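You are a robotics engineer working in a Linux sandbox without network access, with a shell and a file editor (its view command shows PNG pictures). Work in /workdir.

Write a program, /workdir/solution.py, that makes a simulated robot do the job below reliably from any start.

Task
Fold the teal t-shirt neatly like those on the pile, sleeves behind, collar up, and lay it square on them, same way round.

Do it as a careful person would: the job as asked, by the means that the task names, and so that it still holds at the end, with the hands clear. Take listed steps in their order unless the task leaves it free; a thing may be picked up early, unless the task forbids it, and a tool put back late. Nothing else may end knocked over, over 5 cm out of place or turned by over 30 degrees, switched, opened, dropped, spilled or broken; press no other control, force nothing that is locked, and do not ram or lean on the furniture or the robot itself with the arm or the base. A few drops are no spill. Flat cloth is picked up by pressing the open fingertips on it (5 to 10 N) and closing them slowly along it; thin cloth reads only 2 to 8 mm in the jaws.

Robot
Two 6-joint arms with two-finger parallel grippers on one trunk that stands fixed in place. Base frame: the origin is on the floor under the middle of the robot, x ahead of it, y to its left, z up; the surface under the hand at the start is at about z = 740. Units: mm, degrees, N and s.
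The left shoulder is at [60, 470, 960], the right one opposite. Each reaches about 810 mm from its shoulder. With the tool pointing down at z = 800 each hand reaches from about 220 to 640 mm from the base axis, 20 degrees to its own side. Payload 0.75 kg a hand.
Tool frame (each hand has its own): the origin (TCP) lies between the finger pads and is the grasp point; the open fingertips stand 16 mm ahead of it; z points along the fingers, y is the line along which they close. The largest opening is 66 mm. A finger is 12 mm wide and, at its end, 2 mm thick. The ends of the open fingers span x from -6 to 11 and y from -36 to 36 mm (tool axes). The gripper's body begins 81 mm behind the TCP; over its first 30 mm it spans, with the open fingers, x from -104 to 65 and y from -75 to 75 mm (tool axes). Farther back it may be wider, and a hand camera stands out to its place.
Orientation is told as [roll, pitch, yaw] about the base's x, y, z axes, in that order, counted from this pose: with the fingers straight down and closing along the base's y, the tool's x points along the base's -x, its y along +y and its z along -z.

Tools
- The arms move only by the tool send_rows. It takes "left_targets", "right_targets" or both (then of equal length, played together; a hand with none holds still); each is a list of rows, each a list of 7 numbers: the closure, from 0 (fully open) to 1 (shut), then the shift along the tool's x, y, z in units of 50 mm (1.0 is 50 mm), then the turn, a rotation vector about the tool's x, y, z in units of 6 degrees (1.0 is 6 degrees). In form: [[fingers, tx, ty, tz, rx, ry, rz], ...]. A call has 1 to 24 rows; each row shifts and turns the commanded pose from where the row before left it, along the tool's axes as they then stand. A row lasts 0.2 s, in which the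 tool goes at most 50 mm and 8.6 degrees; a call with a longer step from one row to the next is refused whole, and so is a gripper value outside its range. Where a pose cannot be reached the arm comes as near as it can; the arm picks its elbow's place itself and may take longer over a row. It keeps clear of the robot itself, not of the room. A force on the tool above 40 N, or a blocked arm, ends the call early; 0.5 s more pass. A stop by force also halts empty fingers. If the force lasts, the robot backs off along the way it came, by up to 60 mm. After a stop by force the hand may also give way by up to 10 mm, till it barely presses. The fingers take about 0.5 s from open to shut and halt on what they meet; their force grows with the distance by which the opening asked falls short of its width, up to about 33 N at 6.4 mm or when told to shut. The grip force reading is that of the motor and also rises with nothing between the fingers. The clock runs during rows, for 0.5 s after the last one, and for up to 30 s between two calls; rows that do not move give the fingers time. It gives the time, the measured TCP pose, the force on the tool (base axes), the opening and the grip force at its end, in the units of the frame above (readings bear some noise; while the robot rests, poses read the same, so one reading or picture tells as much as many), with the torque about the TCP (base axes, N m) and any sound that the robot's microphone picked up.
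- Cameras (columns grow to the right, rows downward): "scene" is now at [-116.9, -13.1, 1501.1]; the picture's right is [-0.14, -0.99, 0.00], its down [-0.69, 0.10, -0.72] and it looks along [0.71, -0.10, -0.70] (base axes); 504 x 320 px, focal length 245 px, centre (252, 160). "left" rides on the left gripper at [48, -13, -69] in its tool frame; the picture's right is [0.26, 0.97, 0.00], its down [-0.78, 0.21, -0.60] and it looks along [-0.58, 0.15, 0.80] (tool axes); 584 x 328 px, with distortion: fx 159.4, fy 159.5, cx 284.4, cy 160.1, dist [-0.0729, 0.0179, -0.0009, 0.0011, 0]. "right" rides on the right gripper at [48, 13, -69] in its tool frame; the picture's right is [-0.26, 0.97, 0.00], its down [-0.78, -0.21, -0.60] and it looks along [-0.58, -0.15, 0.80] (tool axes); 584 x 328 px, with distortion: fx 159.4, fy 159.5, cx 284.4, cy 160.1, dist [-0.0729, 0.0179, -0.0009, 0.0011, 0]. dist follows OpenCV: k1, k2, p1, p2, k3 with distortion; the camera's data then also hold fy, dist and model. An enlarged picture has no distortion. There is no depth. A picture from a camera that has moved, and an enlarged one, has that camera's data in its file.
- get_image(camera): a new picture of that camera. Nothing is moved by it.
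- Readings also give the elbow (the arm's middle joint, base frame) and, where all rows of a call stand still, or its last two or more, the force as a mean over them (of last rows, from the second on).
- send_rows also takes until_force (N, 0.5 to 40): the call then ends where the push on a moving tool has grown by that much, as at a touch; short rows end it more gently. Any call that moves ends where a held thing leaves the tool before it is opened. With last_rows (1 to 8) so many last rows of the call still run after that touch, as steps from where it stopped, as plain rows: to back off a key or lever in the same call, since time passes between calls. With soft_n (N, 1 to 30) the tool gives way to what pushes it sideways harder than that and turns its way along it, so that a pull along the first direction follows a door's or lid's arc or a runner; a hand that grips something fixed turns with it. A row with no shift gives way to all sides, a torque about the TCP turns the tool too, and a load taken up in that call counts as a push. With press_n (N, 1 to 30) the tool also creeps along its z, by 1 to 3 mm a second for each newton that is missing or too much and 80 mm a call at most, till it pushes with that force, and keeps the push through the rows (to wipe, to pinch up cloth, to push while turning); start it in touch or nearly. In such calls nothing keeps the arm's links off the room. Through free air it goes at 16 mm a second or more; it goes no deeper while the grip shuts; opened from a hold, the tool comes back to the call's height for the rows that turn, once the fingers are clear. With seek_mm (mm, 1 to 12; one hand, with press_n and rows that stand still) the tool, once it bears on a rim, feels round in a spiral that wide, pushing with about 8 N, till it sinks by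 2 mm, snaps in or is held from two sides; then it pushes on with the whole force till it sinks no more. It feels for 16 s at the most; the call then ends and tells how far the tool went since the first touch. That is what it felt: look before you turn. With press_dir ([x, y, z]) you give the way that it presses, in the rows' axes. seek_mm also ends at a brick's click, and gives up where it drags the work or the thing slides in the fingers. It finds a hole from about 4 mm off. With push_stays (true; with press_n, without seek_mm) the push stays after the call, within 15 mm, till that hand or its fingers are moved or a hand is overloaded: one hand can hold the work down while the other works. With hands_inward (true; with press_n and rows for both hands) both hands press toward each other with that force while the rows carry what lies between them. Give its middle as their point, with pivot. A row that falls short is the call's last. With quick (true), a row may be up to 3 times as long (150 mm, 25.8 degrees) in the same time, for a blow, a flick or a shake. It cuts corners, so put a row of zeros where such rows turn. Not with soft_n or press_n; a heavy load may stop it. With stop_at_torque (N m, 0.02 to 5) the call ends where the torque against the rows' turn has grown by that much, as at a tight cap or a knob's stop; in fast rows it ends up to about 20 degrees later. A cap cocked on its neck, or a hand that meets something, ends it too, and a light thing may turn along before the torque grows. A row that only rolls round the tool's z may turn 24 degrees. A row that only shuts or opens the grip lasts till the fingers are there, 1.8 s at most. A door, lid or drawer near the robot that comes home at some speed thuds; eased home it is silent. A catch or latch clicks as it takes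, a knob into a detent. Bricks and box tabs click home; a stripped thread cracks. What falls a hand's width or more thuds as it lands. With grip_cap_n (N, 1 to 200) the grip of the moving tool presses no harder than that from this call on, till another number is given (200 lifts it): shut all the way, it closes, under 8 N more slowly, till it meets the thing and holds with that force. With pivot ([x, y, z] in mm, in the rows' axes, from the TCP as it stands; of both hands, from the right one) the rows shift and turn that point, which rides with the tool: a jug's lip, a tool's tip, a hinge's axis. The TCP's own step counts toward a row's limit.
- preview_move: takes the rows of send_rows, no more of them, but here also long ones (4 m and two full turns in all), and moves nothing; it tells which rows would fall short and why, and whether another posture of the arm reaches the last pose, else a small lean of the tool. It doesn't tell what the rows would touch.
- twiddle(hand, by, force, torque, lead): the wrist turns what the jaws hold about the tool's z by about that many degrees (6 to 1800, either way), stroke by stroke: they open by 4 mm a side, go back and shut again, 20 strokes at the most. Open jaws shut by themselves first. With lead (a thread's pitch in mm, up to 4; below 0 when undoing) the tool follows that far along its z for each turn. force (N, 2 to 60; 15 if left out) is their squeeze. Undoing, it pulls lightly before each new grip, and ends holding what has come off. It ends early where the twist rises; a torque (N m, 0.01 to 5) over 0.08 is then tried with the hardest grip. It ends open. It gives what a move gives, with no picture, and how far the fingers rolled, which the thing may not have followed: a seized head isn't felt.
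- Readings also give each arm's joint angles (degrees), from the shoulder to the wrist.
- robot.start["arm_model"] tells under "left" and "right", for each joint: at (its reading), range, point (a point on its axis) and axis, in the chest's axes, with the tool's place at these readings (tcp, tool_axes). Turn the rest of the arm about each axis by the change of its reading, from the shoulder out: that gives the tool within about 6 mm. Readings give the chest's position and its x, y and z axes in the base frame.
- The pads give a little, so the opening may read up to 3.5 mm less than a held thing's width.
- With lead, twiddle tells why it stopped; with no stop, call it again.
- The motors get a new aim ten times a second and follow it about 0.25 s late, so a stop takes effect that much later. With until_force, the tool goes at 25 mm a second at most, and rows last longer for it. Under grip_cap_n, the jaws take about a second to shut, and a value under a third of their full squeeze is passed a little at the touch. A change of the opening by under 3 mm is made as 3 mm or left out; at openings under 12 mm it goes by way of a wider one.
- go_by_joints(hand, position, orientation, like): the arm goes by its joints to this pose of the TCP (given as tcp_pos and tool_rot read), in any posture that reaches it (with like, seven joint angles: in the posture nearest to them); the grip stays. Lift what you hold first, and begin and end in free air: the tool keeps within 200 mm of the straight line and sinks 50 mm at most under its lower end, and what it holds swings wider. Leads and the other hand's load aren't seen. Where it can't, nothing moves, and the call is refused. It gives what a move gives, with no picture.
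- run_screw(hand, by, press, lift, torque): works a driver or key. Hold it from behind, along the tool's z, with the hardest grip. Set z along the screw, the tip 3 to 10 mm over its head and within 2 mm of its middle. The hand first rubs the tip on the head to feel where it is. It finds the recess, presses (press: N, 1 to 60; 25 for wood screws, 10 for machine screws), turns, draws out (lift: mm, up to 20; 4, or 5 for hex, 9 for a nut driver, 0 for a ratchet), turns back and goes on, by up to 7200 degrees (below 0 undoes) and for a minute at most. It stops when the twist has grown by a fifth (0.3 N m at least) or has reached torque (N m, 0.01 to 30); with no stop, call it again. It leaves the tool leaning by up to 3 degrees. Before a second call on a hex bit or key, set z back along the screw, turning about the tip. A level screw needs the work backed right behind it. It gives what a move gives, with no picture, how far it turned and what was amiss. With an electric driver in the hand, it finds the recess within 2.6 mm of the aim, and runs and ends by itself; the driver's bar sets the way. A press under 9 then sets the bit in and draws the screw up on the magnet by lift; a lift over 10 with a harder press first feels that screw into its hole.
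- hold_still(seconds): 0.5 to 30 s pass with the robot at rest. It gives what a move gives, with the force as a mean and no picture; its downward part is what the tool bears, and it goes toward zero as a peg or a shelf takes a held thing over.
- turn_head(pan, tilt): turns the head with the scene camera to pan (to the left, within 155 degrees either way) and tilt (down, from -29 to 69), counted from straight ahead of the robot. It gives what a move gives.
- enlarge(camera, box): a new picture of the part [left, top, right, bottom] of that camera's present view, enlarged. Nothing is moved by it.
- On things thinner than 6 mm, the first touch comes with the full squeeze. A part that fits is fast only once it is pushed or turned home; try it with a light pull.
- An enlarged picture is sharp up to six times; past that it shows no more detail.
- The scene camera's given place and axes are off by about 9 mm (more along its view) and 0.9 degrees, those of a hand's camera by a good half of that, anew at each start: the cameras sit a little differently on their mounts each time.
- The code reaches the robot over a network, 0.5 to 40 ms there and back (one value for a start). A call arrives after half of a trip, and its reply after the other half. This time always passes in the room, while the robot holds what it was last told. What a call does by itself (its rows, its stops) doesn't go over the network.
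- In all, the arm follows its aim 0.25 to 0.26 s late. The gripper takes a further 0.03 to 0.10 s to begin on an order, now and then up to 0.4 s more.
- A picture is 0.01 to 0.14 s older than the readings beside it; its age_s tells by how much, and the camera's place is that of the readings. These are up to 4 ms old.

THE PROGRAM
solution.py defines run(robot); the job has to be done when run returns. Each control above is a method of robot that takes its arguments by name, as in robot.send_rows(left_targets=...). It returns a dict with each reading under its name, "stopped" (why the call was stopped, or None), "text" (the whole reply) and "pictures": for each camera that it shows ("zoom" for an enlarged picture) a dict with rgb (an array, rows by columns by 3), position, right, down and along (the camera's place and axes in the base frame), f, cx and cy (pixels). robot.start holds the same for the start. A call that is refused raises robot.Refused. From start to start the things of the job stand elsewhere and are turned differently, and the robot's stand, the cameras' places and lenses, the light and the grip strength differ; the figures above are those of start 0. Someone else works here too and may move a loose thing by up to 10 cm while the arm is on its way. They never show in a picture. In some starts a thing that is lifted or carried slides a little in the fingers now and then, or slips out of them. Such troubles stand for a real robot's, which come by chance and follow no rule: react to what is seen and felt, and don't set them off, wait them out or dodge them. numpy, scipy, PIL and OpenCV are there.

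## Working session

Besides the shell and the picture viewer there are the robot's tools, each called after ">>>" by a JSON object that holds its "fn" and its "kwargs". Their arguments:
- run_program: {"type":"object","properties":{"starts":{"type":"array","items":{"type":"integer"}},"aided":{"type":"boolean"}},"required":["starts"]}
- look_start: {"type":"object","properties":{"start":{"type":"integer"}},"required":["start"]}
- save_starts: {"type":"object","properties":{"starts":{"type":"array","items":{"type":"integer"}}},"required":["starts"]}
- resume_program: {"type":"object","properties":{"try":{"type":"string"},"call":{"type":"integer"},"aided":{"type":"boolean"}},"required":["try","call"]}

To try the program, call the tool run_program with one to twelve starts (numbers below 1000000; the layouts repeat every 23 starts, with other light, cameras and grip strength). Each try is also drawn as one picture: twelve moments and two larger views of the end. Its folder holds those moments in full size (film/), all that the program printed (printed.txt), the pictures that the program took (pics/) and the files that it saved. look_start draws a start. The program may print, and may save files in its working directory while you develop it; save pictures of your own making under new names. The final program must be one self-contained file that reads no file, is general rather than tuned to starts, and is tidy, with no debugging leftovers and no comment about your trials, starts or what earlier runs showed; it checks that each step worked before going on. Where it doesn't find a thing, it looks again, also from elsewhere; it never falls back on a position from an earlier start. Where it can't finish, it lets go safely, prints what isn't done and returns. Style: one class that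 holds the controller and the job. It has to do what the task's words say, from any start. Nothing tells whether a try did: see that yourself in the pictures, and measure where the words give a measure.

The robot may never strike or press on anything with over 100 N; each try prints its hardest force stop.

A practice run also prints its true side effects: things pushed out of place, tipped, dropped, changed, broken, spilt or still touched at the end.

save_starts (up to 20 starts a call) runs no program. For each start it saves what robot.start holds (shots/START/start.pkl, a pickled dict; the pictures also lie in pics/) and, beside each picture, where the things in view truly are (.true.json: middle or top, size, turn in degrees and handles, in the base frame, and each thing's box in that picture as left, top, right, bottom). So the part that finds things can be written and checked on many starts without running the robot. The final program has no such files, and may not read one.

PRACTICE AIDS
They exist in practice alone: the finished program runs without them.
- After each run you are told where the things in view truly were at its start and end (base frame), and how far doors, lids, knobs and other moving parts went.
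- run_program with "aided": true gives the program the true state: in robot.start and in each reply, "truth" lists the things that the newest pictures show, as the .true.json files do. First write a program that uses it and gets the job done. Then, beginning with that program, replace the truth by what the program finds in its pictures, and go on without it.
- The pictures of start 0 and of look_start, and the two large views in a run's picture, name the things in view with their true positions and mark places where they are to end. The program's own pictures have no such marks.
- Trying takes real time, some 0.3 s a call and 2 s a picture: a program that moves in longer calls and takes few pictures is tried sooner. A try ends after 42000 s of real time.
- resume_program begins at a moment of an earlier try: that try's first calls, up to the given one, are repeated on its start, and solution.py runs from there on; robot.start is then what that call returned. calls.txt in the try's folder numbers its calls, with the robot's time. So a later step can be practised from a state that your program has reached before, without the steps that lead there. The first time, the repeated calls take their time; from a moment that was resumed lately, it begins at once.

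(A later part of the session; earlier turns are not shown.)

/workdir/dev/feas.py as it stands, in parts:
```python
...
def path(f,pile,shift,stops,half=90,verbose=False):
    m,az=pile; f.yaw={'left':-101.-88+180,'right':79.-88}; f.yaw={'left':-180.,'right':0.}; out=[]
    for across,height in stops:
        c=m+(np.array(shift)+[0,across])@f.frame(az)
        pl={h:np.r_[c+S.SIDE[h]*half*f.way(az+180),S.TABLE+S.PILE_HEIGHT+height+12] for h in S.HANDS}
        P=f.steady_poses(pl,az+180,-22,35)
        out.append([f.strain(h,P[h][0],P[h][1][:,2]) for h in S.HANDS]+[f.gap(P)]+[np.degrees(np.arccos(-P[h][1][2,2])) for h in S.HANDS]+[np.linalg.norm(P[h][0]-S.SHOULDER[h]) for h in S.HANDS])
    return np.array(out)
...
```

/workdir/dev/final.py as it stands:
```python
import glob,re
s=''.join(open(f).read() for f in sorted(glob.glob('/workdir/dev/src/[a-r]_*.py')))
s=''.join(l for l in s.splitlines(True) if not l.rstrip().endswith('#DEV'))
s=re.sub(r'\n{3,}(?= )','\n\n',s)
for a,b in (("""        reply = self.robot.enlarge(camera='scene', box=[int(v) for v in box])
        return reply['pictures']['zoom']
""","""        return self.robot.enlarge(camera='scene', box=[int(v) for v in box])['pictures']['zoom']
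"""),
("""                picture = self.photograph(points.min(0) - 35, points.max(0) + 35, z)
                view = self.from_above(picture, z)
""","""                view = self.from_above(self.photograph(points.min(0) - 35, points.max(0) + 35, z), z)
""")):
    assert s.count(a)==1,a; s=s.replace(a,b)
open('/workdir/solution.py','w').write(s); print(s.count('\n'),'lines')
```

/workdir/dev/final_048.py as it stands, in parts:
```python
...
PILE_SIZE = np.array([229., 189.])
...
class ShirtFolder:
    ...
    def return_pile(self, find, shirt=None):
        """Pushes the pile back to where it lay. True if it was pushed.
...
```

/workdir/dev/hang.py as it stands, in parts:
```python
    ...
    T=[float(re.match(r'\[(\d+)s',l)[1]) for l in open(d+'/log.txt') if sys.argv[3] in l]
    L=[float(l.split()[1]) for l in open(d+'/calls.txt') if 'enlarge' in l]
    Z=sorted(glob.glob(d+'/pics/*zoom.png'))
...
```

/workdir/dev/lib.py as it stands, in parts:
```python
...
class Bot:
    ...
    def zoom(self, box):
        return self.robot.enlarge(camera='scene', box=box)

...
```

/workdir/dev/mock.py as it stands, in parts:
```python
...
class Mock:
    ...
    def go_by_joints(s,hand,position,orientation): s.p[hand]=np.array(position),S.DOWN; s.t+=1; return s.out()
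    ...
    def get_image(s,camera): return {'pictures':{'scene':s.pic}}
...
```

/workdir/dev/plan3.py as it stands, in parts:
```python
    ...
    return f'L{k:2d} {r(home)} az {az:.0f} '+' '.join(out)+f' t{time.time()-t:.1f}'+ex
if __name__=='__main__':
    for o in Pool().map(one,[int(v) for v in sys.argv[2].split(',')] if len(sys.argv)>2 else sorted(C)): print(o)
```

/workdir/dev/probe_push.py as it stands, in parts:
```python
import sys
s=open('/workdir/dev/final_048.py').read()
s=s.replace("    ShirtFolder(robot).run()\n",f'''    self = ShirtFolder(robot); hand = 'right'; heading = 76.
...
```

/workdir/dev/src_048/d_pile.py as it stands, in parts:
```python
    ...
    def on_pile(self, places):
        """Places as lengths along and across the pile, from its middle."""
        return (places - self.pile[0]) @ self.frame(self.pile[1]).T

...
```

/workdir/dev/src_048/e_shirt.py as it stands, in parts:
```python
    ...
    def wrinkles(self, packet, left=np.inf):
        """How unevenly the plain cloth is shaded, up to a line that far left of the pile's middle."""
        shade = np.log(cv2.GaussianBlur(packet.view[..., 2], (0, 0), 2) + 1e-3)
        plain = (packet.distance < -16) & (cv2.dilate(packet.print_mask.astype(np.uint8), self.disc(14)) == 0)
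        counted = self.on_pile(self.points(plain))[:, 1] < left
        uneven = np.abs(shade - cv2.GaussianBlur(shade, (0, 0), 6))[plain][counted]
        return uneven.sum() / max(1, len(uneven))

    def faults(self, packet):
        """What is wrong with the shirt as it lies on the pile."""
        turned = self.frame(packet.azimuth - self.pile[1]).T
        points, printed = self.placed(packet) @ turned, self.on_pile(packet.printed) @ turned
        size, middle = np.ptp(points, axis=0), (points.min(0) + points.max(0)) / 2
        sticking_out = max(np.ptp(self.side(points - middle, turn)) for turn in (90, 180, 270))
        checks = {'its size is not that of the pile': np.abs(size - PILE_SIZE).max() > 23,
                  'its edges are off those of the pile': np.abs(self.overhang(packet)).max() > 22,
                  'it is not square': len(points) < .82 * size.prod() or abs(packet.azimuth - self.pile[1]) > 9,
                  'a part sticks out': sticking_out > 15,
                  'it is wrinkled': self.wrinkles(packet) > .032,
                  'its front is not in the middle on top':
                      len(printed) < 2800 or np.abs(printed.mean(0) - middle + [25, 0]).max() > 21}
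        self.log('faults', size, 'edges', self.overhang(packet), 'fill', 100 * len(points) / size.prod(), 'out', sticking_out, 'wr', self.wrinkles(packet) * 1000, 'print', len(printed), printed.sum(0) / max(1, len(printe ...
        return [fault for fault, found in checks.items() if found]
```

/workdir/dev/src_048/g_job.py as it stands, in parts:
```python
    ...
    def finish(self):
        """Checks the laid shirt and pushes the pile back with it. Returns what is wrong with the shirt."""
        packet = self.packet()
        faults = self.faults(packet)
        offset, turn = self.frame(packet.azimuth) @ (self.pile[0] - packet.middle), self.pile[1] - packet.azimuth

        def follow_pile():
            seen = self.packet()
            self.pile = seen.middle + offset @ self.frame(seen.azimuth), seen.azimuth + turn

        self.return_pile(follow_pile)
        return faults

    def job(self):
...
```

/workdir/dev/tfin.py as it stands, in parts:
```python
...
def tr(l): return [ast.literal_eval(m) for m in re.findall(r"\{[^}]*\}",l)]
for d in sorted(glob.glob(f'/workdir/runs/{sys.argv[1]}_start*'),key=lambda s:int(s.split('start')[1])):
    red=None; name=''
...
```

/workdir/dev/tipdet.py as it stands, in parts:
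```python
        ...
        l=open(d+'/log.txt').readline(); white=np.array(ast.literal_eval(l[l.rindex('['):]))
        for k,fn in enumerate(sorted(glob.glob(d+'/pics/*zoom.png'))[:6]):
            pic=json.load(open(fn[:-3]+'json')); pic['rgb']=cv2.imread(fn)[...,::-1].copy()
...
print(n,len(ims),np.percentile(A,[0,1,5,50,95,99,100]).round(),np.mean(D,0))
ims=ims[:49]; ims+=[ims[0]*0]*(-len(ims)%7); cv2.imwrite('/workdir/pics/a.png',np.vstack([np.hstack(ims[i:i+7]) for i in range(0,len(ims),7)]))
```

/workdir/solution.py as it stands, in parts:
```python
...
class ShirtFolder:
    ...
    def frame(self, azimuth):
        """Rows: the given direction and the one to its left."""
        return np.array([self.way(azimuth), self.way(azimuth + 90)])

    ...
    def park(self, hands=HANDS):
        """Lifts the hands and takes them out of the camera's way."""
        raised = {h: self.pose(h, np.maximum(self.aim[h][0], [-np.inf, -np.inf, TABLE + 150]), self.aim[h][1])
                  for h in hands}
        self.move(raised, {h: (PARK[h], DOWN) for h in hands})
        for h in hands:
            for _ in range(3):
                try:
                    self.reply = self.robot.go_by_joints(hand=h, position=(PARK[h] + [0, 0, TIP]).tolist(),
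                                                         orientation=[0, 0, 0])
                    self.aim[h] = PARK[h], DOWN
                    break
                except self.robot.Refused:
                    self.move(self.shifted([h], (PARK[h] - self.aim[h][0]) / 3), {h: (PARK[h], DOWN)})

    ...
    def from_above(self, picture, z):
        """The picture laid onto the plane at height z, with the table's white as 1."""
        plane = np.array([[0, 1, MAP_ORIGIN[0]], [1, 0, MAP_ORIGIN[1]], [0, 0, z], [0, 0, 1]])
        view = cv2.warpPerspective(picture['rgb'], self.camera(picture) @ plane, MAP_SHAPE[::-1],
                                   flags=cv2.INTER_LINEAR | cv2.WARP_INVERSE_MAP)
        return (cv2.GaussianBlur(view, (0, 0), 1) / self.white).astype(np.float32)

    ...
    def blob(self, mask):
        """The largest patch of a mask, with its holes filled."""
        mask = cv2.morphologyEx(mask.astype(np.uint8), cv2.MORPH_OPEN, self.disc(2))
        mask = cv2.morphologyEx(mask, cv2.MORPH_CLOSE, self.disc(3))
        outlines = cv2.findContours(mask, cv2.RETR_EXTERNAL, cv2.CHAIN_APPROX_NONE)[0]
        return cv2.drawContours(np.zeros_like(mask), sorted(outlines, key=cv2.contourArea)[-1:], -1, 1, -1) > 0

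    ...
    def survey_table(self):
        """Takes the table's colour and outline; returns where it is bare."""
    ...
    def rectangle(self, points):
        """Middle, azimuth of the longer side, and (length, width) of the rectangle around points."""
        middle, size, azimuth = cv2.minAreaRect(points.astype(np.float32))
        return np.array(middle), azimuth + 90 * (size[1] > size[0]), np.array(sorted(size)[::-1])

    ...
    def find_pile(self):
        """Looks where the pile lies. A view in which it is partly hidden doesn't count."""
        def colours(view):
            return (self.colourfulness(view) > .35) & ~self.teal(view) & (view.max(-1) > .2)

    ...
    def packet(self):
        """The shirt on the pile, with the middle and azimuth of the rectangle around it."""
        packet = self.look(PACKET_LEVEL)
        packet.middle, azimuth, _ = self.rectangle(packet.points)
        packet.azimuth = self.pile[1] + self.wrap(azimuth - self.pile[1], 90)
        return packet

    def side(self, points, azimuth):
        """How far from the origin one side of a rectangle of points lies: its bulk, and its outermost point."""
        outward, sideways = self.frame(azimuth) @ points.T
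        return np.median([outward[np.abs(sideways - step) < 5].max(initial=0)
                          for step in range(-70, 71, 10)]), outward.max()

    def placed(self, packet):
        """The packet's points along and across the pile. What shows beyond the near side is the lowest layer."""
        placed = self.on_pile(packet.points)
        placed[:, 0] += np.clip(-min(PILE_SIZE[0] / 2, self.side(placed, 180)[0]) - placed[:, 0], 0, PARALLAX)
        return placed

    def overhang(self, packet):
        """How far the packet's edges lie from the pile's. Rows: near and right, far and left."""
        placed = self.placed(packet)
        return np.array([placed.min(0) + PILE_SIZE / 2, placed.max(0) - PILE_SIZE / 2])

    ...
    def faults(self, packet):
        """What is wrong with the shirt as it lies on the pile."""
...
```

```bash
cd /workdir && cp dev/final_048.py solution.py && cat > dev/replay.py <<'E'
import sys;sys.path.insert(0,'/workdir')
import solution as S, cv2, glob, json, numpy as np
def load(fn):
    p=json.load(open(fn[:-3]+'json')); p['rgb']=cv2.imread(fn)[...,::-1].copy(); return p
ims=[]
for d in sorted(glob.glob(f'/workdir/runs/{sys.argv[1]}_start*')):
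    f=S.ShirtFolder.__new__(S.ShirtFolder); f.mount=np.zeros(6); f.pile=None
    f.overview=load(sorted(glob.glob(d+'/pics/*scene.png'))[1]); f.survey_table()
    Z=sorted(glob.glob(d+'/pics/*zoom.png'))[6:]
    def use(fn):
        def search(name,colours,z):
            v=f.from_above(load(fn),z); return v,f.blob(colours(v)&f.table)
        f.search=search
    def red(fn):
        c=cv2.imread(fn); h,w=c.shape[:2]; c=np.median(c[h//3:2*h//3,w*2//5:w*3//5].reshape(-1,3),0); return c[2]>1.3*c[0]
    R=[i for i,fn in enumerate(Z) if red(fn)]
    for i in R: use(Z[i]); f.find_pile()
    calls=[l.split()[3] for l in open(d+'/calls.txt')]; E=[i for i,c in enumerate(calls) if c=='enlarge'][6:]
    k=next(i for i in range(R[-1]+1,len(Z)) if calls[E[i]-2]=='go_by_joints')
    use(Z[k]); p=f.packet(); pts=f.placed(p)@f.frame(p.azimuth-f.pile[1]).T; mid=(pts.min(0)+pts.max(0))/2
    out=max(np.ptp(f.side(pts-mid,t)) for t in (90,180,270))
    use(Z[-1]); e=f.packet()
    print(d.split('start')[1],'lays',k-R[-1]-1,'size diff',(np.ptp(pts,axis=0)-S.PILE_SIZE).round(),'edges',f.overhang(p).round().ravel(),'turn %.0f out %.0f'%(p.azimuth-f.pile[1],out),f.faults(p),'end size',(f.rectangle(e.points)[2]-S.PILE_SIZE).round())
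    im=cv2.convertScaleAbs(cv2.imread(Z[-1]),alpha=210/f.white[1]); im=cv2.resize(im,(472,300)); cv2.putText(im,d.split('start')[1],(3,24),0,.9,(0,0,255),2); ims.append(im)
ims+=[ims[0]*0]*(-len(ims)%4); cv2.imwrite('/workdir/pics/a.png',np.vstack([np.hstack(ims[i:i+4]) for i in range(0,len(ims),4)]))
E
python3 dev/replay.py 048
```

```text
2301 lays 1 size diff [-4. -5.] edges [11.  3.  6.  8.] turn -4 out 4 [] end size [-4. -4.]
2303 lays 1 size diff [23.  1.] edges [ -4. -11.  12.  -0.] turn 4 out 14 [] end size [29.  3.]
2306 lays 1 size diff [4. 9.] edges [10. -0.  9. 13.] turn 2 out 3 [] end size [10. 22.]
2309 lays 2 size diff [ -8. -12.] edges [11.  8.  2. -2.] turn 2 out 5 [] end size [  1. -12.]
2310 lays 1 size diff [-13.  -9.] edges [ 7. -0. -6. -9.] turn -1 out 6 [] end size [ -6. -10.]
2312 lays 2 size diff [ -8. -18.] edges [ 12.   7.   3. -10.] turn -0 out 2 [] end size [ -6. -16.]
2314 lays 1 size diff [-14.   4.] edges [11. -9. -3.  5.] turn -4 out 3 [] end size [-14.   4.]
2315 lays 1 size diff [-7. -9.] edges [12.  8.  3.  0.] turn 1 out 2 [] end size [-2.  0.]
2317 lays 2 size diff [-8.  9.] edges [  1. -11.  -6.  -1.] turn -2 out 3 [] end size [-5. 23.]
2319 lays 1 size diff [ 7. 12.] edges [ 4.  6. 10. 18.] turn -0 out 1 [] end size [ 9. 20.]
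2321 lays 1 size diff [-10.  -8.] edges [13.  4. -1. -0.] turn -1 out 2 [] end size [-12.  -3.]
2322 lays 1 size diff [-8. -5.] edges [16.  3.  7. -1.] turn 0 out 6 [] end size [4. 2.]
```

View /workdir/pics/a.png

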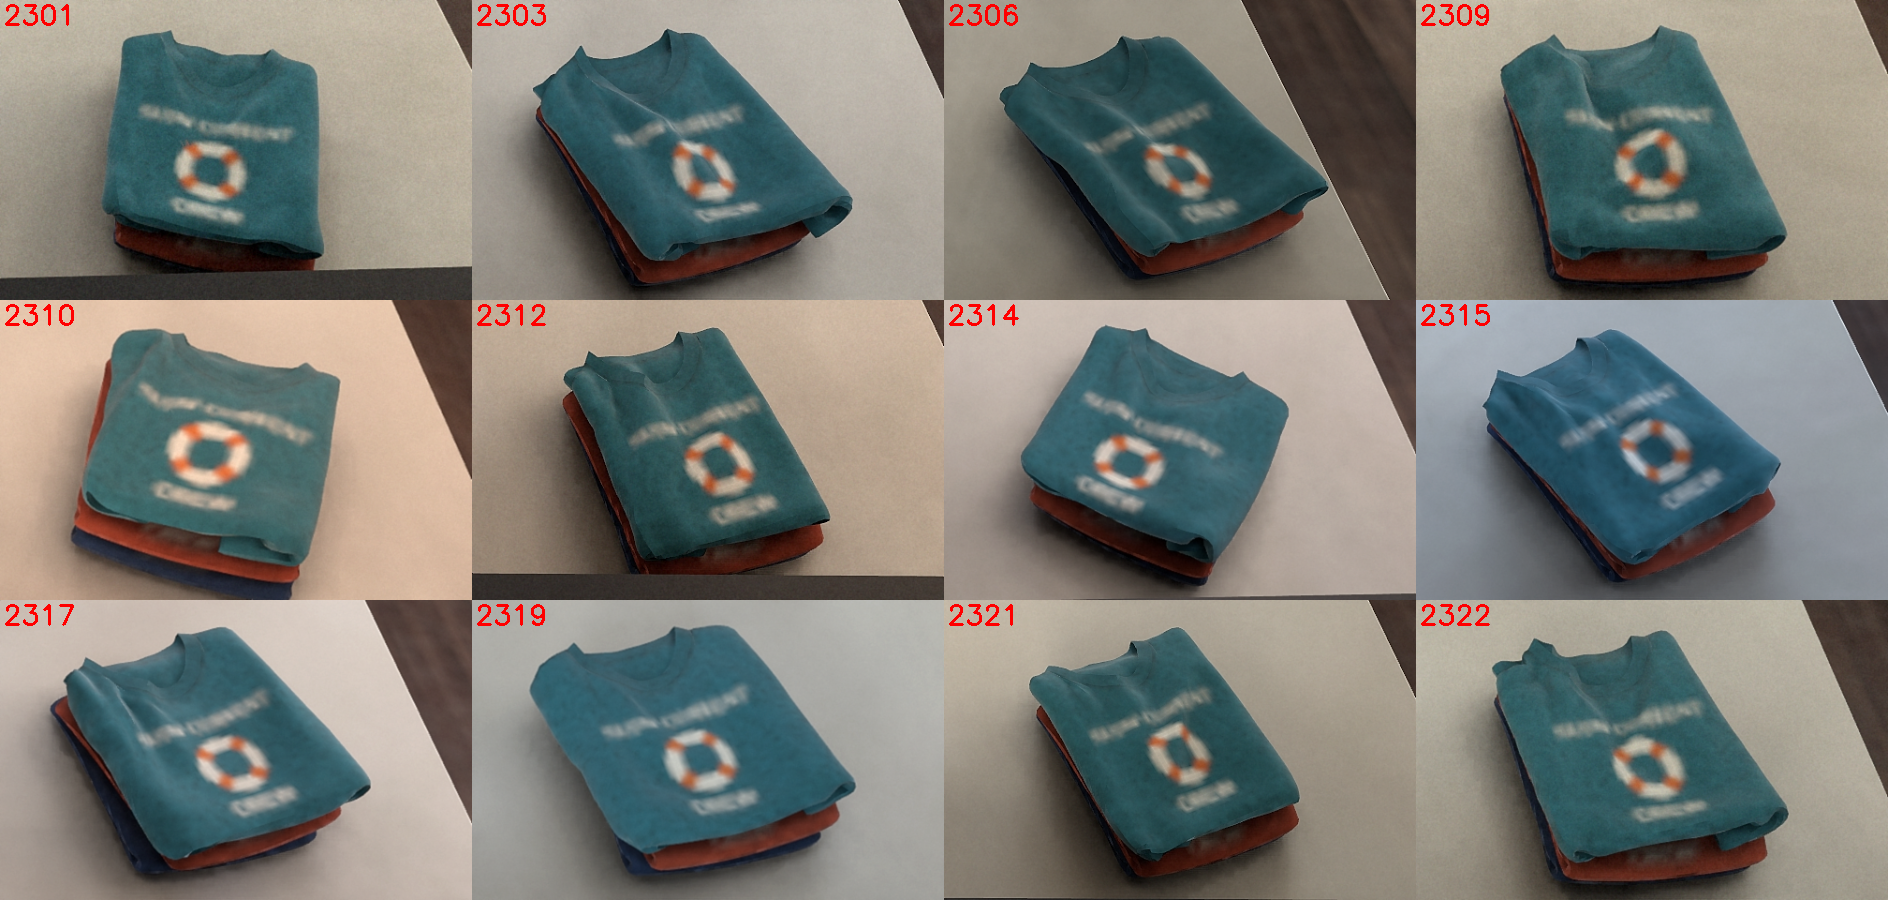

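```bash
cd /workdir && cat > solution.py <<'E'
def run(robot):
    seen = {}
    def take(reply):
        seen.update({t['name']: t for t in reply.get('truth', []) if 't-shirt' in t['name']})
    take(robot.get_image(camera='scene'))
    x, y = next(t for n, t in seen.items() if 'teal' in n)['centre'][:2]
    for hand, pos, rot in (('right', [x - 60, y - 60, 1000], [0, 0, 0]), ('right', [x - 40, y - 200, 900], [0, 0, -90]), ('left', [380, y + 330, 900], [0, 0, 90])):
        try:
            robot.go_by_joints(hand=hand, position=pos, orientation=rot)
            take(robot.get_image(camera=hand))
        except robot.Refused as e:
            print('refused', str(e)[:80])
    for n, t in seen.items():
        print({k: v for k, v in t.items() if k not in ('box', 'boxes', 'own_corners')})
E
```

```text
(no output)
```

>>> {"fn": "resume_program", "kwargs": {"try": "048_start2303", "call": 131, "aided": true}}

```text
start 2303: the program ran to its end; ended at 190 s after 7 calls; force stops 0; side effects: none; picture: runs/056_start2303/film.png
truly, at the start (base frame, mm): teal crew t-shirt middle [345.0, 20.0, 768.0], its own corners (two of the hem, then the upper outer ends) [[280.0, 32.0, 742.0], [317.0, -52.0, 742.0], [350.0, -76.0, 741.0], [293.0, 98.0, 741.0]], the middle of its top edge [446.0, 10.0, 742.0], 21% lying open; folded red crew t-shirt middle [407.0, -271.0, 771.0], turned -69.0 degrees; folded blue crew t-shirt middle [420.0, -273.0, 750.0], turned -72.0 degrees
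truly, at the end (base frame, mm): teal crew t-shirt middle [402.0, -270.0, 795.0], its own corners (two of the hem, then the upper outer ends) [[485.0, -168.0, 788.0], [472.0, -257.0, 783.0], [382.0, -249.0, 782.0], [455.0, -265.0, 788.0]], the middle of its top edge [512.0, -229.0, 789.0], 29% lying open; folded red crew t-shirt middle [406.0, -270.0, 771.0], turned -70.0 degrees; folded blue crew t-shirt middle [419.0, -270.0, 750.0], turned -72.0 degrees
{'name': 'teal crew t-shirt', 'centre': [402.0, -270.0, 795.0], 'corners': [[464.0, -136.0, 784.0], [281.0, -229.0, 807.0], [356.0, -392.0, 814.0], [526.0, -307.0, 804.0]], 'top_z': 833.0, 'lies_open': 0.29, 'neck': [512.0, -229.0, 789.0]}
{'name': 'folded red crew t-shirt', 'centre': [406.0, -270.0, 771.0], 'size': [189.0, 229.0, 21.0], 'yaw': -70.0, 'tilt': 0, 'foot_top_z': [761.0, 782.0]}
{'name': 'folded blue crew t-shirt', 'centre': [419.0, -270.0, 750.0], 'size': [189.0, 229.0, 21.0], 'yaw': -72.0, 'tilt': 0, 'foot_top_z': [738.0, 762.0]}
```

>>> {"fn": "resume_program", "kwargs": {"try": "048_start2317", "call": 139, "aided": true}}

```text
start 2317: the program ran to its end; ended at 209 s after 7 calls; force stops 0; side effects: none; picture: runs/057_start2317/film.png
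truly, at the start (base frame, mm): teal crew t-shirt middle [381.0, 117.0, 768.0], its own corners (two of the hem, then the upper outer ends) [[319.0, 137.0, 742.0], [344.0, 49.0, 742.0], [374.0, 21.0, 741.0], [340.0, 201.0, 741.0]], the middle of its top edge [480.0, 94.0, 742.0], 20% lying open; folded red crew t-shirt middle [469.0, -318.0, 771.0], turned -77.0 degrees; folded blue crew t-shirt middle [483.0, -317.0, 750.0], turned -80.0 degrees
truly, at the end (base frame, mm): teal crew t-shirt middle [482.0, -324.0, 794.0], its own corners (two of the hem, then the upper outer ends) [[561.0, -268.0, 783.0], [578.0, -298.0, 783.0], [481.0, -273.0, 783.0], [522.0, -338.0, 792.0]], the middle of its top edge [583.0, -270.0, 788.0], 29% lying open; folded red crew t-shirt middle [491.0, -316.0, 771.0], turned -64.0 degrees; folded blue crew t-shirt middle [500.0, -311.0, 750.0], turned -71.0 degrees
{'name': 'teal crew t-shirt', 'centre': [482.0, -324.0, 794.0], 'corners': [[543.0, -202.0, 789.0], [351.0, -289.0, 783.0], [438.0, -450.0, 794.0], [622.0, -351.0, 786.0]], 'top_z': 815.0, 'lies_open': 0.29, 'neck': [583.0, -270.0, 788.0]}
{'name': 'folded red crew t-shirt', 'centre': [491.0, -316.0, 771.0], 'size': [189.0, 229.0, 21.0], 'yaw': -64.0, 'tilt': 0, 'foot_top_z': [761.0, 782.0]}
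{'name': 'folded blue crew t-shirt', 'centre': [500.0, -311.0, 750.0], 'size': [189.0, 229.0, 21.0], 'yaw': -71.0, 'tilt': 0, 'foot_top_z': [738.0, 762.0]}
```

>>> {"fn": "resume_program", "kwargs": {"try": "048_start2319", "call": 129, "aided": true}}

```text
start 2319: the program ran to its end; ended at 196 s after 7 calls; force stops 0; side effects: none; picture: runs/058_start2319/film.png
truly, at the start (base frame, mm): teal crew t-shirt middle [427.0, 85.0, 768.0], its own corners (two of the hem, then the upper outer ends) [[362.0, 82.0, 742.0], [417.0, 8.0, 742.0], [454.0, -8.0, 741.0], [359.0, 149.0, 741.0]], the middle of its top edge [528.0, 97.0, 742.0], 20% lying open; folded red crew t-shirt middle [470.0, -212.0, 771.0], turned -72.0 degrees; folded blue crew t-shirt middle [483.0, -212.0, 750.0], turned -75.0 degrees
truly, at the end (base frame, mm): teal crew t-shirt middle [480.0, -181.0, 793.0], its own corners (two of the hem, then the upper outer ends) [[565.0, -115.0, 783.0], [582.0, -173.0, 783.0], [478.0, -136.0, 783.0], [534.0, -196.0, 791.0]], the middle of its top edge [586.0, -143.0, 785.0], 28% lying open; folded red crew t-shirt middle [481.0, -188.0, 771.0], turned -73.0 degrees; folded blue crew t-shirt middle [493.0, -183.0, 750.0], turned -76.0 degrees
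{'name': 'teal crew t-shirt', 'centre': [480.0, -181.0, 793.0], 'corners': [[544.0, -58.0, 789.0], [358.0, -141.0, 791.0], [415.0, -299.0, 800.0], [614.0, -224.0, 790.0]], 'top_z': 815.0, 'lies_open': 0.28, 'neck': [586.0, -143.0, 785.0]}
{'name': 'folded red crew t-shirt', 'centre': [481.0, -188.0, 771.0], 'size': [189.0, 229.0, 21.0], 'yaw': -73.0, 'tilt': 0, 'foot_top_z': [761.0, 782.0]}
{'name': 'folded blue crew t-shirt', 'centre': [493.0, -183.0, 750.0], 'size': [189.0, 229.0, 21.0], 'yaw': -76.0, 'tilt': 0, 'foot_top_z': [738.0, 762.0]}
```

```bash
cd /workdir && cat > solution.py <<'E'
def run(robot):
    seen = {}
    def take(reply):
        for t in reply.get('truth', []):
            if 't-shirt' in t['name']:
                seen.setdefault(t['name'], t)
    take(robot.get_image(camera='scene'))
    x, y = next(t for n, t in seen.items() if 'teal' in n)['centre'][:2]
    robot.go_by_joints(hand='right', position=[x - 60, y - 60, 1050], orientation=[0, 0, 0])
    take(robot.get_image(camera='right'))
    for n, t in seen.items():
        print({k: v for k, v in t.items() if k not in ('box', 'boxes', 'own_corners')})
E
cp solution.py dev/probe_end.py
```

```text
(no output)
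```

>>> {"fn": "resume_program", "kwargs": {"try": "048_start2303", "call": 131, "aided": true}}

```text
start 2303: the program ran to its end; ended at 186 s after 3 calls; force stops 0; side effects: none; picture: runs/059_start2303/film.png
truly, at the start (base frame, mm): teal crew t-shirt middle [345.0, 20.0, 768.0], its own corners (two of the hem, then the upper outer ends) [[280.0, 32.0, 742.0], [317.0, -52.0, 742.0], [350.0, -76.0, 741.0], [293.0, 98.0, 741.0]], the middle of its top edge [446.0, 10.0, 742.0], 21% lying open; folded red crew t-shirt middle [407.0, -271.0, 771.0], turned -69.0 degrees; folded blue crew t-shirt middle [420.0, -273.0, 750.0], turned -72.0 degrees
truly, at the end (base frame, mm): teal crew t-shirt middle [402.0, -270.0, 795.0], its own corners (two of the hem, then the upper outer ends) [[485.0, -168.0, 788.0], [472.0, -257.0, 783.0], [382.0, -249.0, 782.0], [455.0, -265.0, 788.0]], the middle of its top edge [512.0, -229.0, 789.0], 29% lying open; folded red crew t-shirt middle [406.0, -270.0, 771.0], turned -70.0 degrees; folded blue crew t-shirt middle [419.0, -270.0, 750.0], turned -72.0 degrees
{'name': 'teal crew t-shirt', 'centre': [402.0, -270.0, 795.0], 'corners': [[464.0, -136.0, 784.0], [281.0, -229.0, 807.0], [356.0, -392.0, 814.0], [526.0, -307.0, 804.0]], 'top_z': 833.0, 'lies_open': 0.29, 'neck': [512.0, -229.0, 789.0]}
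{'name': 'folded red crew t-shirt', 'centre': [406.0, -270.0, 771.0], 'size': [189.0, 229.0, 21.0], 'yaw': -70.0, 'tilt': 0, 'foot_top_z': [761.0, 782.0]}
{'name': 'folded blue crew t-shirt', 'centre': [419.0, -270.0, 750.0], 'size': [189.0, 229.0, 21.0], 'yaw': -72.0, 'tilt': 0, 'foot_top_z': [738.0, 762.0]}
```

>>> {"fn": "resume_program", "kwargs": {"try": "048_start2317", "call": 139, "aided": true}}

```text
start 2317: the program ran to its end; ended at 204 s after 3 calls; force stops 0; side effects: none; picture: runs/060_start2317/film.png
truly, at the start (base frame, mm): teal crew t-shirt middle [381.0, 117.0, 768.0], its own corners (two of the hem, then the upper outer ends) [[319.0, 137.0, 742.0], [344.0, 49.0, 742.0], [374.0, 21.0, 741.0], [340.0, 201.0, 741.0]], the middle of its top edge [480.0, 94.0, 742.0], 20% lying open; folded red crew t-shirt middle [469.0, -318.0, 771.0], turned -77.0 degrees; folded blue crew t-shirt middle [483.0, -317.0, 750.0], turned -80.0 degrees
truly, at the end (base frame, mm): teal crew t-shirt middle [482.0, -324.0, 794.0], its own corners (two of the hem, then the upper outer ends) [[561.0, -268.0, 783.0], [578.0, -298.0, 783.0], [481.0, -273.0, 783.0], [522.0, -338.0, 792.0]], the middle of its top edge [583.0, -270.0, 788.0], 29% lying open; folded red crew t-shirt middle [491.0, -316.0, 771.0], turned -64.0 degrees; folded blue crew t-shirt middle [500.0, -311.0, 750.0], turned -71.0 degrees
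{'name': 'teal crew t-shirt', 'centre': [482.0, -324.0, 794.0], 'corners': [[543.0, -202.0, 789.0], [351.0, -289.0, 783.0], [438.0, -450.0, 794.0], [622.0, -351.0, 786.0]], 'top_z': 815.0, 'lies_open': 0.29, 'neck': [583.0, -270.0, 788.0]}
{'name': 'folded red crew t-shirt', 'centre': [491.0, -316.0, 771.0], 'size': [189.0, 229.0, 21.0], 'yaw': -64.0, 'tilt': 0, 'foot_top_z': [761.0, 782.0]}
{'name': 'folded blue crew t-shirt', 'centre': [500.0, -311.0, 750.0], 'size': [189.0, 229.0, 21.0], 'yaw': -71.0, 'tilt': 0, 'foot_top_z': [738.0, 762.0]}
```

>>> {"fn": "resume_program", "kwargs": {"try": "048_start2319", "call": 129, "aided": true}}

```text
start 2319: the program ran to its end; ended at 192 s after 3 calls; force stops 0; side effects: none; picture: runs/061_start2319/film.png
truly, at the start (base frame, mm): teal crew t-shirt middle [427.0, 85.0, 768.0], its own corners (two of the hem, then the upper outer ends) [[362.0, 82.0, 742.0], [417.0, 8.0, 742.0], [454.0, -8.0, 741.0], [359.0, 149.0, 741.0]], the middle of its top edge [528.0, 97.0, 742.0], 20% lying open; folded red crew t-shirt middle [470.0, -212.0, 771.0], turned -72.0 degrees; folded blue crew t-shirt middle [483.0, -212.0, 750.0], turned -75.0 degrees
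truly, at the end (base frame, mm): teal crew t-shirt middle [480.0, -181.0, 793.0], its own corners (two of the hem, then the upper outer ends) [[565.0, -115.0, 783.0], [582.0, -173.0, 783.0], [478.0, -136.0, 783.0], [534.0, -196.0, 791.0]], the middle of its top edge [586.0, -143.0, 785.0], 28% lying open; folded red crew t-shirt middle [481.0, -188.0, 771.0], turned -73.0 degrees; folded blue crew t-shirt middle [493.0, -183.0, 750.0], turned -76.0 degrees
{'name': 'teal crew t-shirt', 'centre': [480.0, -181.0, 793.0], 'corners': [[544.0, -58.0, 789.0], [358.0, -141.0, 791.0], [415.0, -299.0, 800.0], [614.0, -224.0, 790.0]], 'top_z': 815.0, 'lies_open': 0.28, 'neck': [586.0, -143.0, 785.0]}
{'name': 'folded red crew t-shirt', 'centre': [481.0, -188.0, 771.0], 'size': [189.0, 229.0, 21.0], 'yaw': -73.0, 'tilt': 0, 'foot_top_z': [761.0, 782.0]}
{'name': 'folded blue crew t-shirt', 'centre': [493.0, -183.0, 750.0], 'size': [189.0, 229.0, 21.0], 'yaw': -76.0, 'tilt': 0, 'foot_top_z': [738.0, 762.0]}
```

```bash
cd /workdir && cp dev/final_048.py solution.py && md5sum solution.py
```

```text
e84fe02fe766b06d10c62f7a723a793c  solution.py
```

```bash
cd /workdir && cat > dev/endcheck.py <<'E'
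import sys;sys.path.insert(0,'/workdir')
import solution as S, cv2, glob, json, pickle, numpy as np
from multiprocessing import Pool
def load(fn):
    p=json.load(open(fn[:-3]+'json')); p['rgb']=cv2.imread(fn)[...,::-1].copy(); return p
def one(d):
  try:
    f=S.ShirtFolder.__new__(S.ShirtFolder); f.mount=np.zeros(6); f.pile=None
    f.overview=load(sorted(glob.glob(d+'/pics/*scene.png'))[1]); f.survey_table()
    Z=sorted(glob.glob(d+'/pics/*zoom.png'))[6:]
    def use(fn):
        def search(name,colours,z):
            v=f.from_above(load(fn),z); return v,f.blob(colours(v)&f.table)
        f.search=search
    def red(fn):
        c=cv2.imread(fn); h,w=c.shape[:2]; c=np.median(c[h//3:2*h//3,w*2//5:w*3//5].reshape(-1,3),0); return c[2]>1.3*c[0]
    R=[i for i,fn in enumerate(Z) if red(fn)]
    for i in R[-3:]: use(Z[i]); f.find_pile()
    calls=[l.split()[3] for l in open(d+'/calls.txt')]; calls=[c for c in calls if c!='get_image']; E=[i for i,c in enumerate(calls) if c=='enlarge'][6:]
    k=next(i for i in range(R[-1]+1,len(Z)) if calls[E[i]-1]=='go_by_joints')
    if k==len(Z)-1: return None
    def meas(p):
        T=f.frame(p.azimuth-f.pile[1]).T; pts=f.placed(p)@T; pr=f.on_pile(p.printed)@T; mid=(pts.min(0)+pts.max(0))/2; size=np.ptp(pts,axis=0)
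        return [*(size-S.PILE_SIZE),np.abs(f.overhang(p)).max(),100*len(pts)/size.prod(),max(np.ptp(f.side(pts-mid,t)) for t in (90,180,270)),1000*f.wrinkles(p),len(pr),np.abs(pr.mean(0)-mid+[25,0]).max()]
    use(Z[k]); p=f.packet(); a=meas(p); off,turn=f.frame(p.azimuth)@(f.pile[0]-p.middle),f.pile[1]-p.azimuth
    for fn in Z[k+1:]:
        use(fn); e=f.packet(); f.pile=e.middle+off@f.frame(e.azimuth),e.azimuth+turn
    return d.split('/')[-1],a,meas(e),f.faults(e),Z[k],Z[-1]
  except Exception as ex: print(d,repr(ex))
if __name__=='__main__':
    D=[d for r in ('039','041','043','044','045','046','047','048') for d in sorted(glob.glob(f'/workdir/runs/{r}_start*'))]
    O=[o for o in Pool().map(one,D) if o]; pickle.dump(O,open('/tmp/end.pkl','wb')); np.set_printoptions(suppress=True,linewidth=200)
    print(len(O),'dL dW edge fill out wrinkle print printoff')
    for i in (1,2): print(np.percentile([o[i] for o in O],[0,5,50,95,100],axis=0).round())
    for o in O:
        if o[3]: print(o[0],np.round(o[1]),np.round(o[2]),o[3])
E
timeout 570 python3 dev/endcheck.py
```

```text
83 dL dW edge fill out wrinkle print printoff
[[ -18.  -20.    2.   85.    1.   12. 3449.    0.]
 [ -13.  -15.    5.   86.    2.   14. 3750.    2.]
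 [  -3.   -1.   11.   90.    4.   18. 4358.    7.]
 [  13.   12.   17.   93.   13.   23. 4714.   15.]
 [  23.   27.   25.   95.   15.   24. 4904.   19.]]
[[ -43.  -20.    3.   84.    1.   11. 3353.    1.]
 [ -19.  -14.    5.   86.    2.   14. 3666.    3.]
 [  -4.    4.   12.   90.    5.   20. 4309.    8.]
 [  10.   26.   24.   93.   12.   27. 4949.   21.]
 [  17.   62.   35.   94.   22.   30. 5241.   36.]]
041_start51 [  14.   13.   10.   86.   14.   23. 4378.    4.] [ -22.   62.   35.   84.   19.   21. 4283.   31.] ['its size is not that of the pile', 'its edges are off those of the pile', 'a part sticks out', 'its front is not in the middle on top']
041_start52 [ -12.   -4.    8.   91.    5.   23. 3853.    5.] [ -43.   31.   24.   93.    9.   30. 4168.   36.] ['its size is not that of the pile', 'its edges are off those of the pile', 'its front is not in the middle on top']
041_start54 [   5.    4.    8.   87.   11.   20. 3991.    9.] [ -31.   57.   30.   84.   22.   18. 4136.   28.] ['its size is not that of the pile', 'its edges are off those of the pile', 'a part sticks out', 'its front is not in the middle on top']
043_start74 [ -15.    5.   12.   85.    7.   19. 3534.   15.] [ -38.   30.   23.   87.   15.   25. 3681.   35.] ['its size is not that of the pile', 'its edges are off those of the pile', 'its front is not in the middle on top']
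043_start75 [  -1.   11.    9.   90.    4.   23. 3891.   14.] [  -4.   26.   18.   89.    5.   30. 4078.   15.] ['its size is not that of the pile']
043_start77 [  -3.    5.   10.   87.    7.   18. 3763.    5.] [  -3.   15.   22.   88.    8.   18. 4453.    5.] ['its edges are off those of the pile']
044_start102 [  -4.  -11.    5.   90.   11.   23. 4018.   17.] [  -4.  -10.    5.   90.   11.   26. 3813.   21.] ['its front is not in the middle on top']
044_start112 [  13.   11.   18.   89.    5.   21. 4890.   17.] [  10.   23.   16.   91.    7.   25. 5126.   14.] ['its size is not that of the pile']
045_start147 [  -3.   12.   23.   88.    8.   16. 4571.    7.] [  -2.   14.   24.   87.   11.   18. 4126.   10.] ['its edges are off those of the pile']
046_start197 [   4.   24.   25.   88.    4.   13. 4624.    5.] [   6.   24.   24.   90.    3.   14. 4611.    8.] ['its size is not that of the pile', 'its edges are off those of the pile']
048_start2319 [   7.   12.   18.   90.    1.   12. 4667.    7.] [   6.   20.   22.   90.    1.   11. 4718.    7.] ['its edges are off those of the pile']
```

```bash
cd /workdir && python3 - <<'E'
def edit(p,*pairs):
    s=open(p).read()
    for a,b in pairs:
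        assert s.count(a)==1,a; s=s.replace(a,b)
    open(p,'w').write(s)
edit('dev/src/e_shirt.py',
('''    def faults(self, packet):
        """What is wrong with the shirt as it lies on the pile."""''','''    def faults(self, packet, tolerance=1.):
        """What is wrong with the shirt as it lies on the pile. The tolerance scales the limits."""'''),
("np.abs(size - PILE_SIZE).max() > 23,","np.abs(size - PILE_SIZE).max() > 23 * tolerance,"),
("np.abs(self.overhang(packet)).max() > 22,","np.abs(self.overhang(packet)).max() > 22 * tolerance,"),
("sticking_out > 15,","sticking_out > 15 * tolerance,"),
("self.wrinkles(packet) > .032,","self.wrinkles(packet) > .032 * tolerance,"),
("[25, 0]).max() > 21}","[25, 0]).max() > 21 * tolerance}"))
edit('dev/src/g_job.py',
('''        """Checks the laid shirt and pushes the pile back with it. Returns what is wrong with the shirt."""''',
'''        """Checks the laid shirt, pushes the pile back with it and checks again. Returns what is wrong with the shirt.

        The second check is more lenient, as the shirt is then seen more from the side.
        """'''),
('''            seen = self.packet()
            self.pile = seen.middle + offset @ self.frame(seen.azimuth), seen.azimuth + turn

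        self.return_pile(follow_pile)
        return faults
''','''            nonlocal packet
            packet = self.packet()
            self.pile = packet.middle + offset @ self.frame(packet.azimuth), packet.azimuth + turn

        self.return_pile(follow_pile)
        return faults or self.faults(packet, 1.4)
'''))
s=open('dev/endcheck.py').read()
s=s.replace("    for fn in Z[k+1:]:\n        use(fn); e=f.packet();","    use(Z[R[0]]); keep=f.pile; f.pile=None; f.find_pile()\n    for fn in Z[-1:]:\n        use(fn); e=f.packet();").replace("f.faults(e)","f.faults(e,1.4)")
open('dev/endcheck.py','w').write(s)
E
python3 dev/final.py && awk '{ if (length>120) print FNR": "length }' solution.py; diff dev/final_048.py solution.py | grep -c '^>' ; timeout 560 python3 dev/endcheck.py
```

```text
1061 lines
15
/workdir/runs/046_start194 StopIteration()
83 dL dW edge fill out wrinkle print printoff
[[ -18.  -20.    2.   85.    1.   12. 3449.    0.]
 [ -13.  -15.    5.   86.    2.   14. 3750.    2.]
 [  -3.   -1.   11.   90.    4.   18. 4358.    7.]
 [  13.   12.   17.   93.   13.   23. 4714.   15.]
 [  23.   27.   25.   95.   15.   24. 4904.   19.]]
[[ -19.  -20.    3.   85.    1.   11. 3353.    1.]
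 [ -14.  -14.    5.   87.    2.   14. 3666.    3.]
 [  -4.    3.   12.   90.    5.   20. 4309.    8.]
 [  10.   22.   20.   92.   11.   27. 4949.   17.]
 [  17.   26.   24.   94.   12.   30. 5241.   21.]]
```

```bash
cd /workdir && cp -r dev/src dev/src_062 && cp solution.py dev/final_062.py && md5sum solution.py && python3 -c "print([s%23 for s in range(50001,50025,2)],[s%23 for s in range(50002,50026,2)])"
```

```text
a7ce2f17ac84846ff53835bca74b2d89  solution.py
[22, 1, 3, 5, 7, 9, 11, 13, 15, 17, 19, 21] [0, 2, 4, 6, 8, 10, 12, 14, 16, 18, 20, 22]
```

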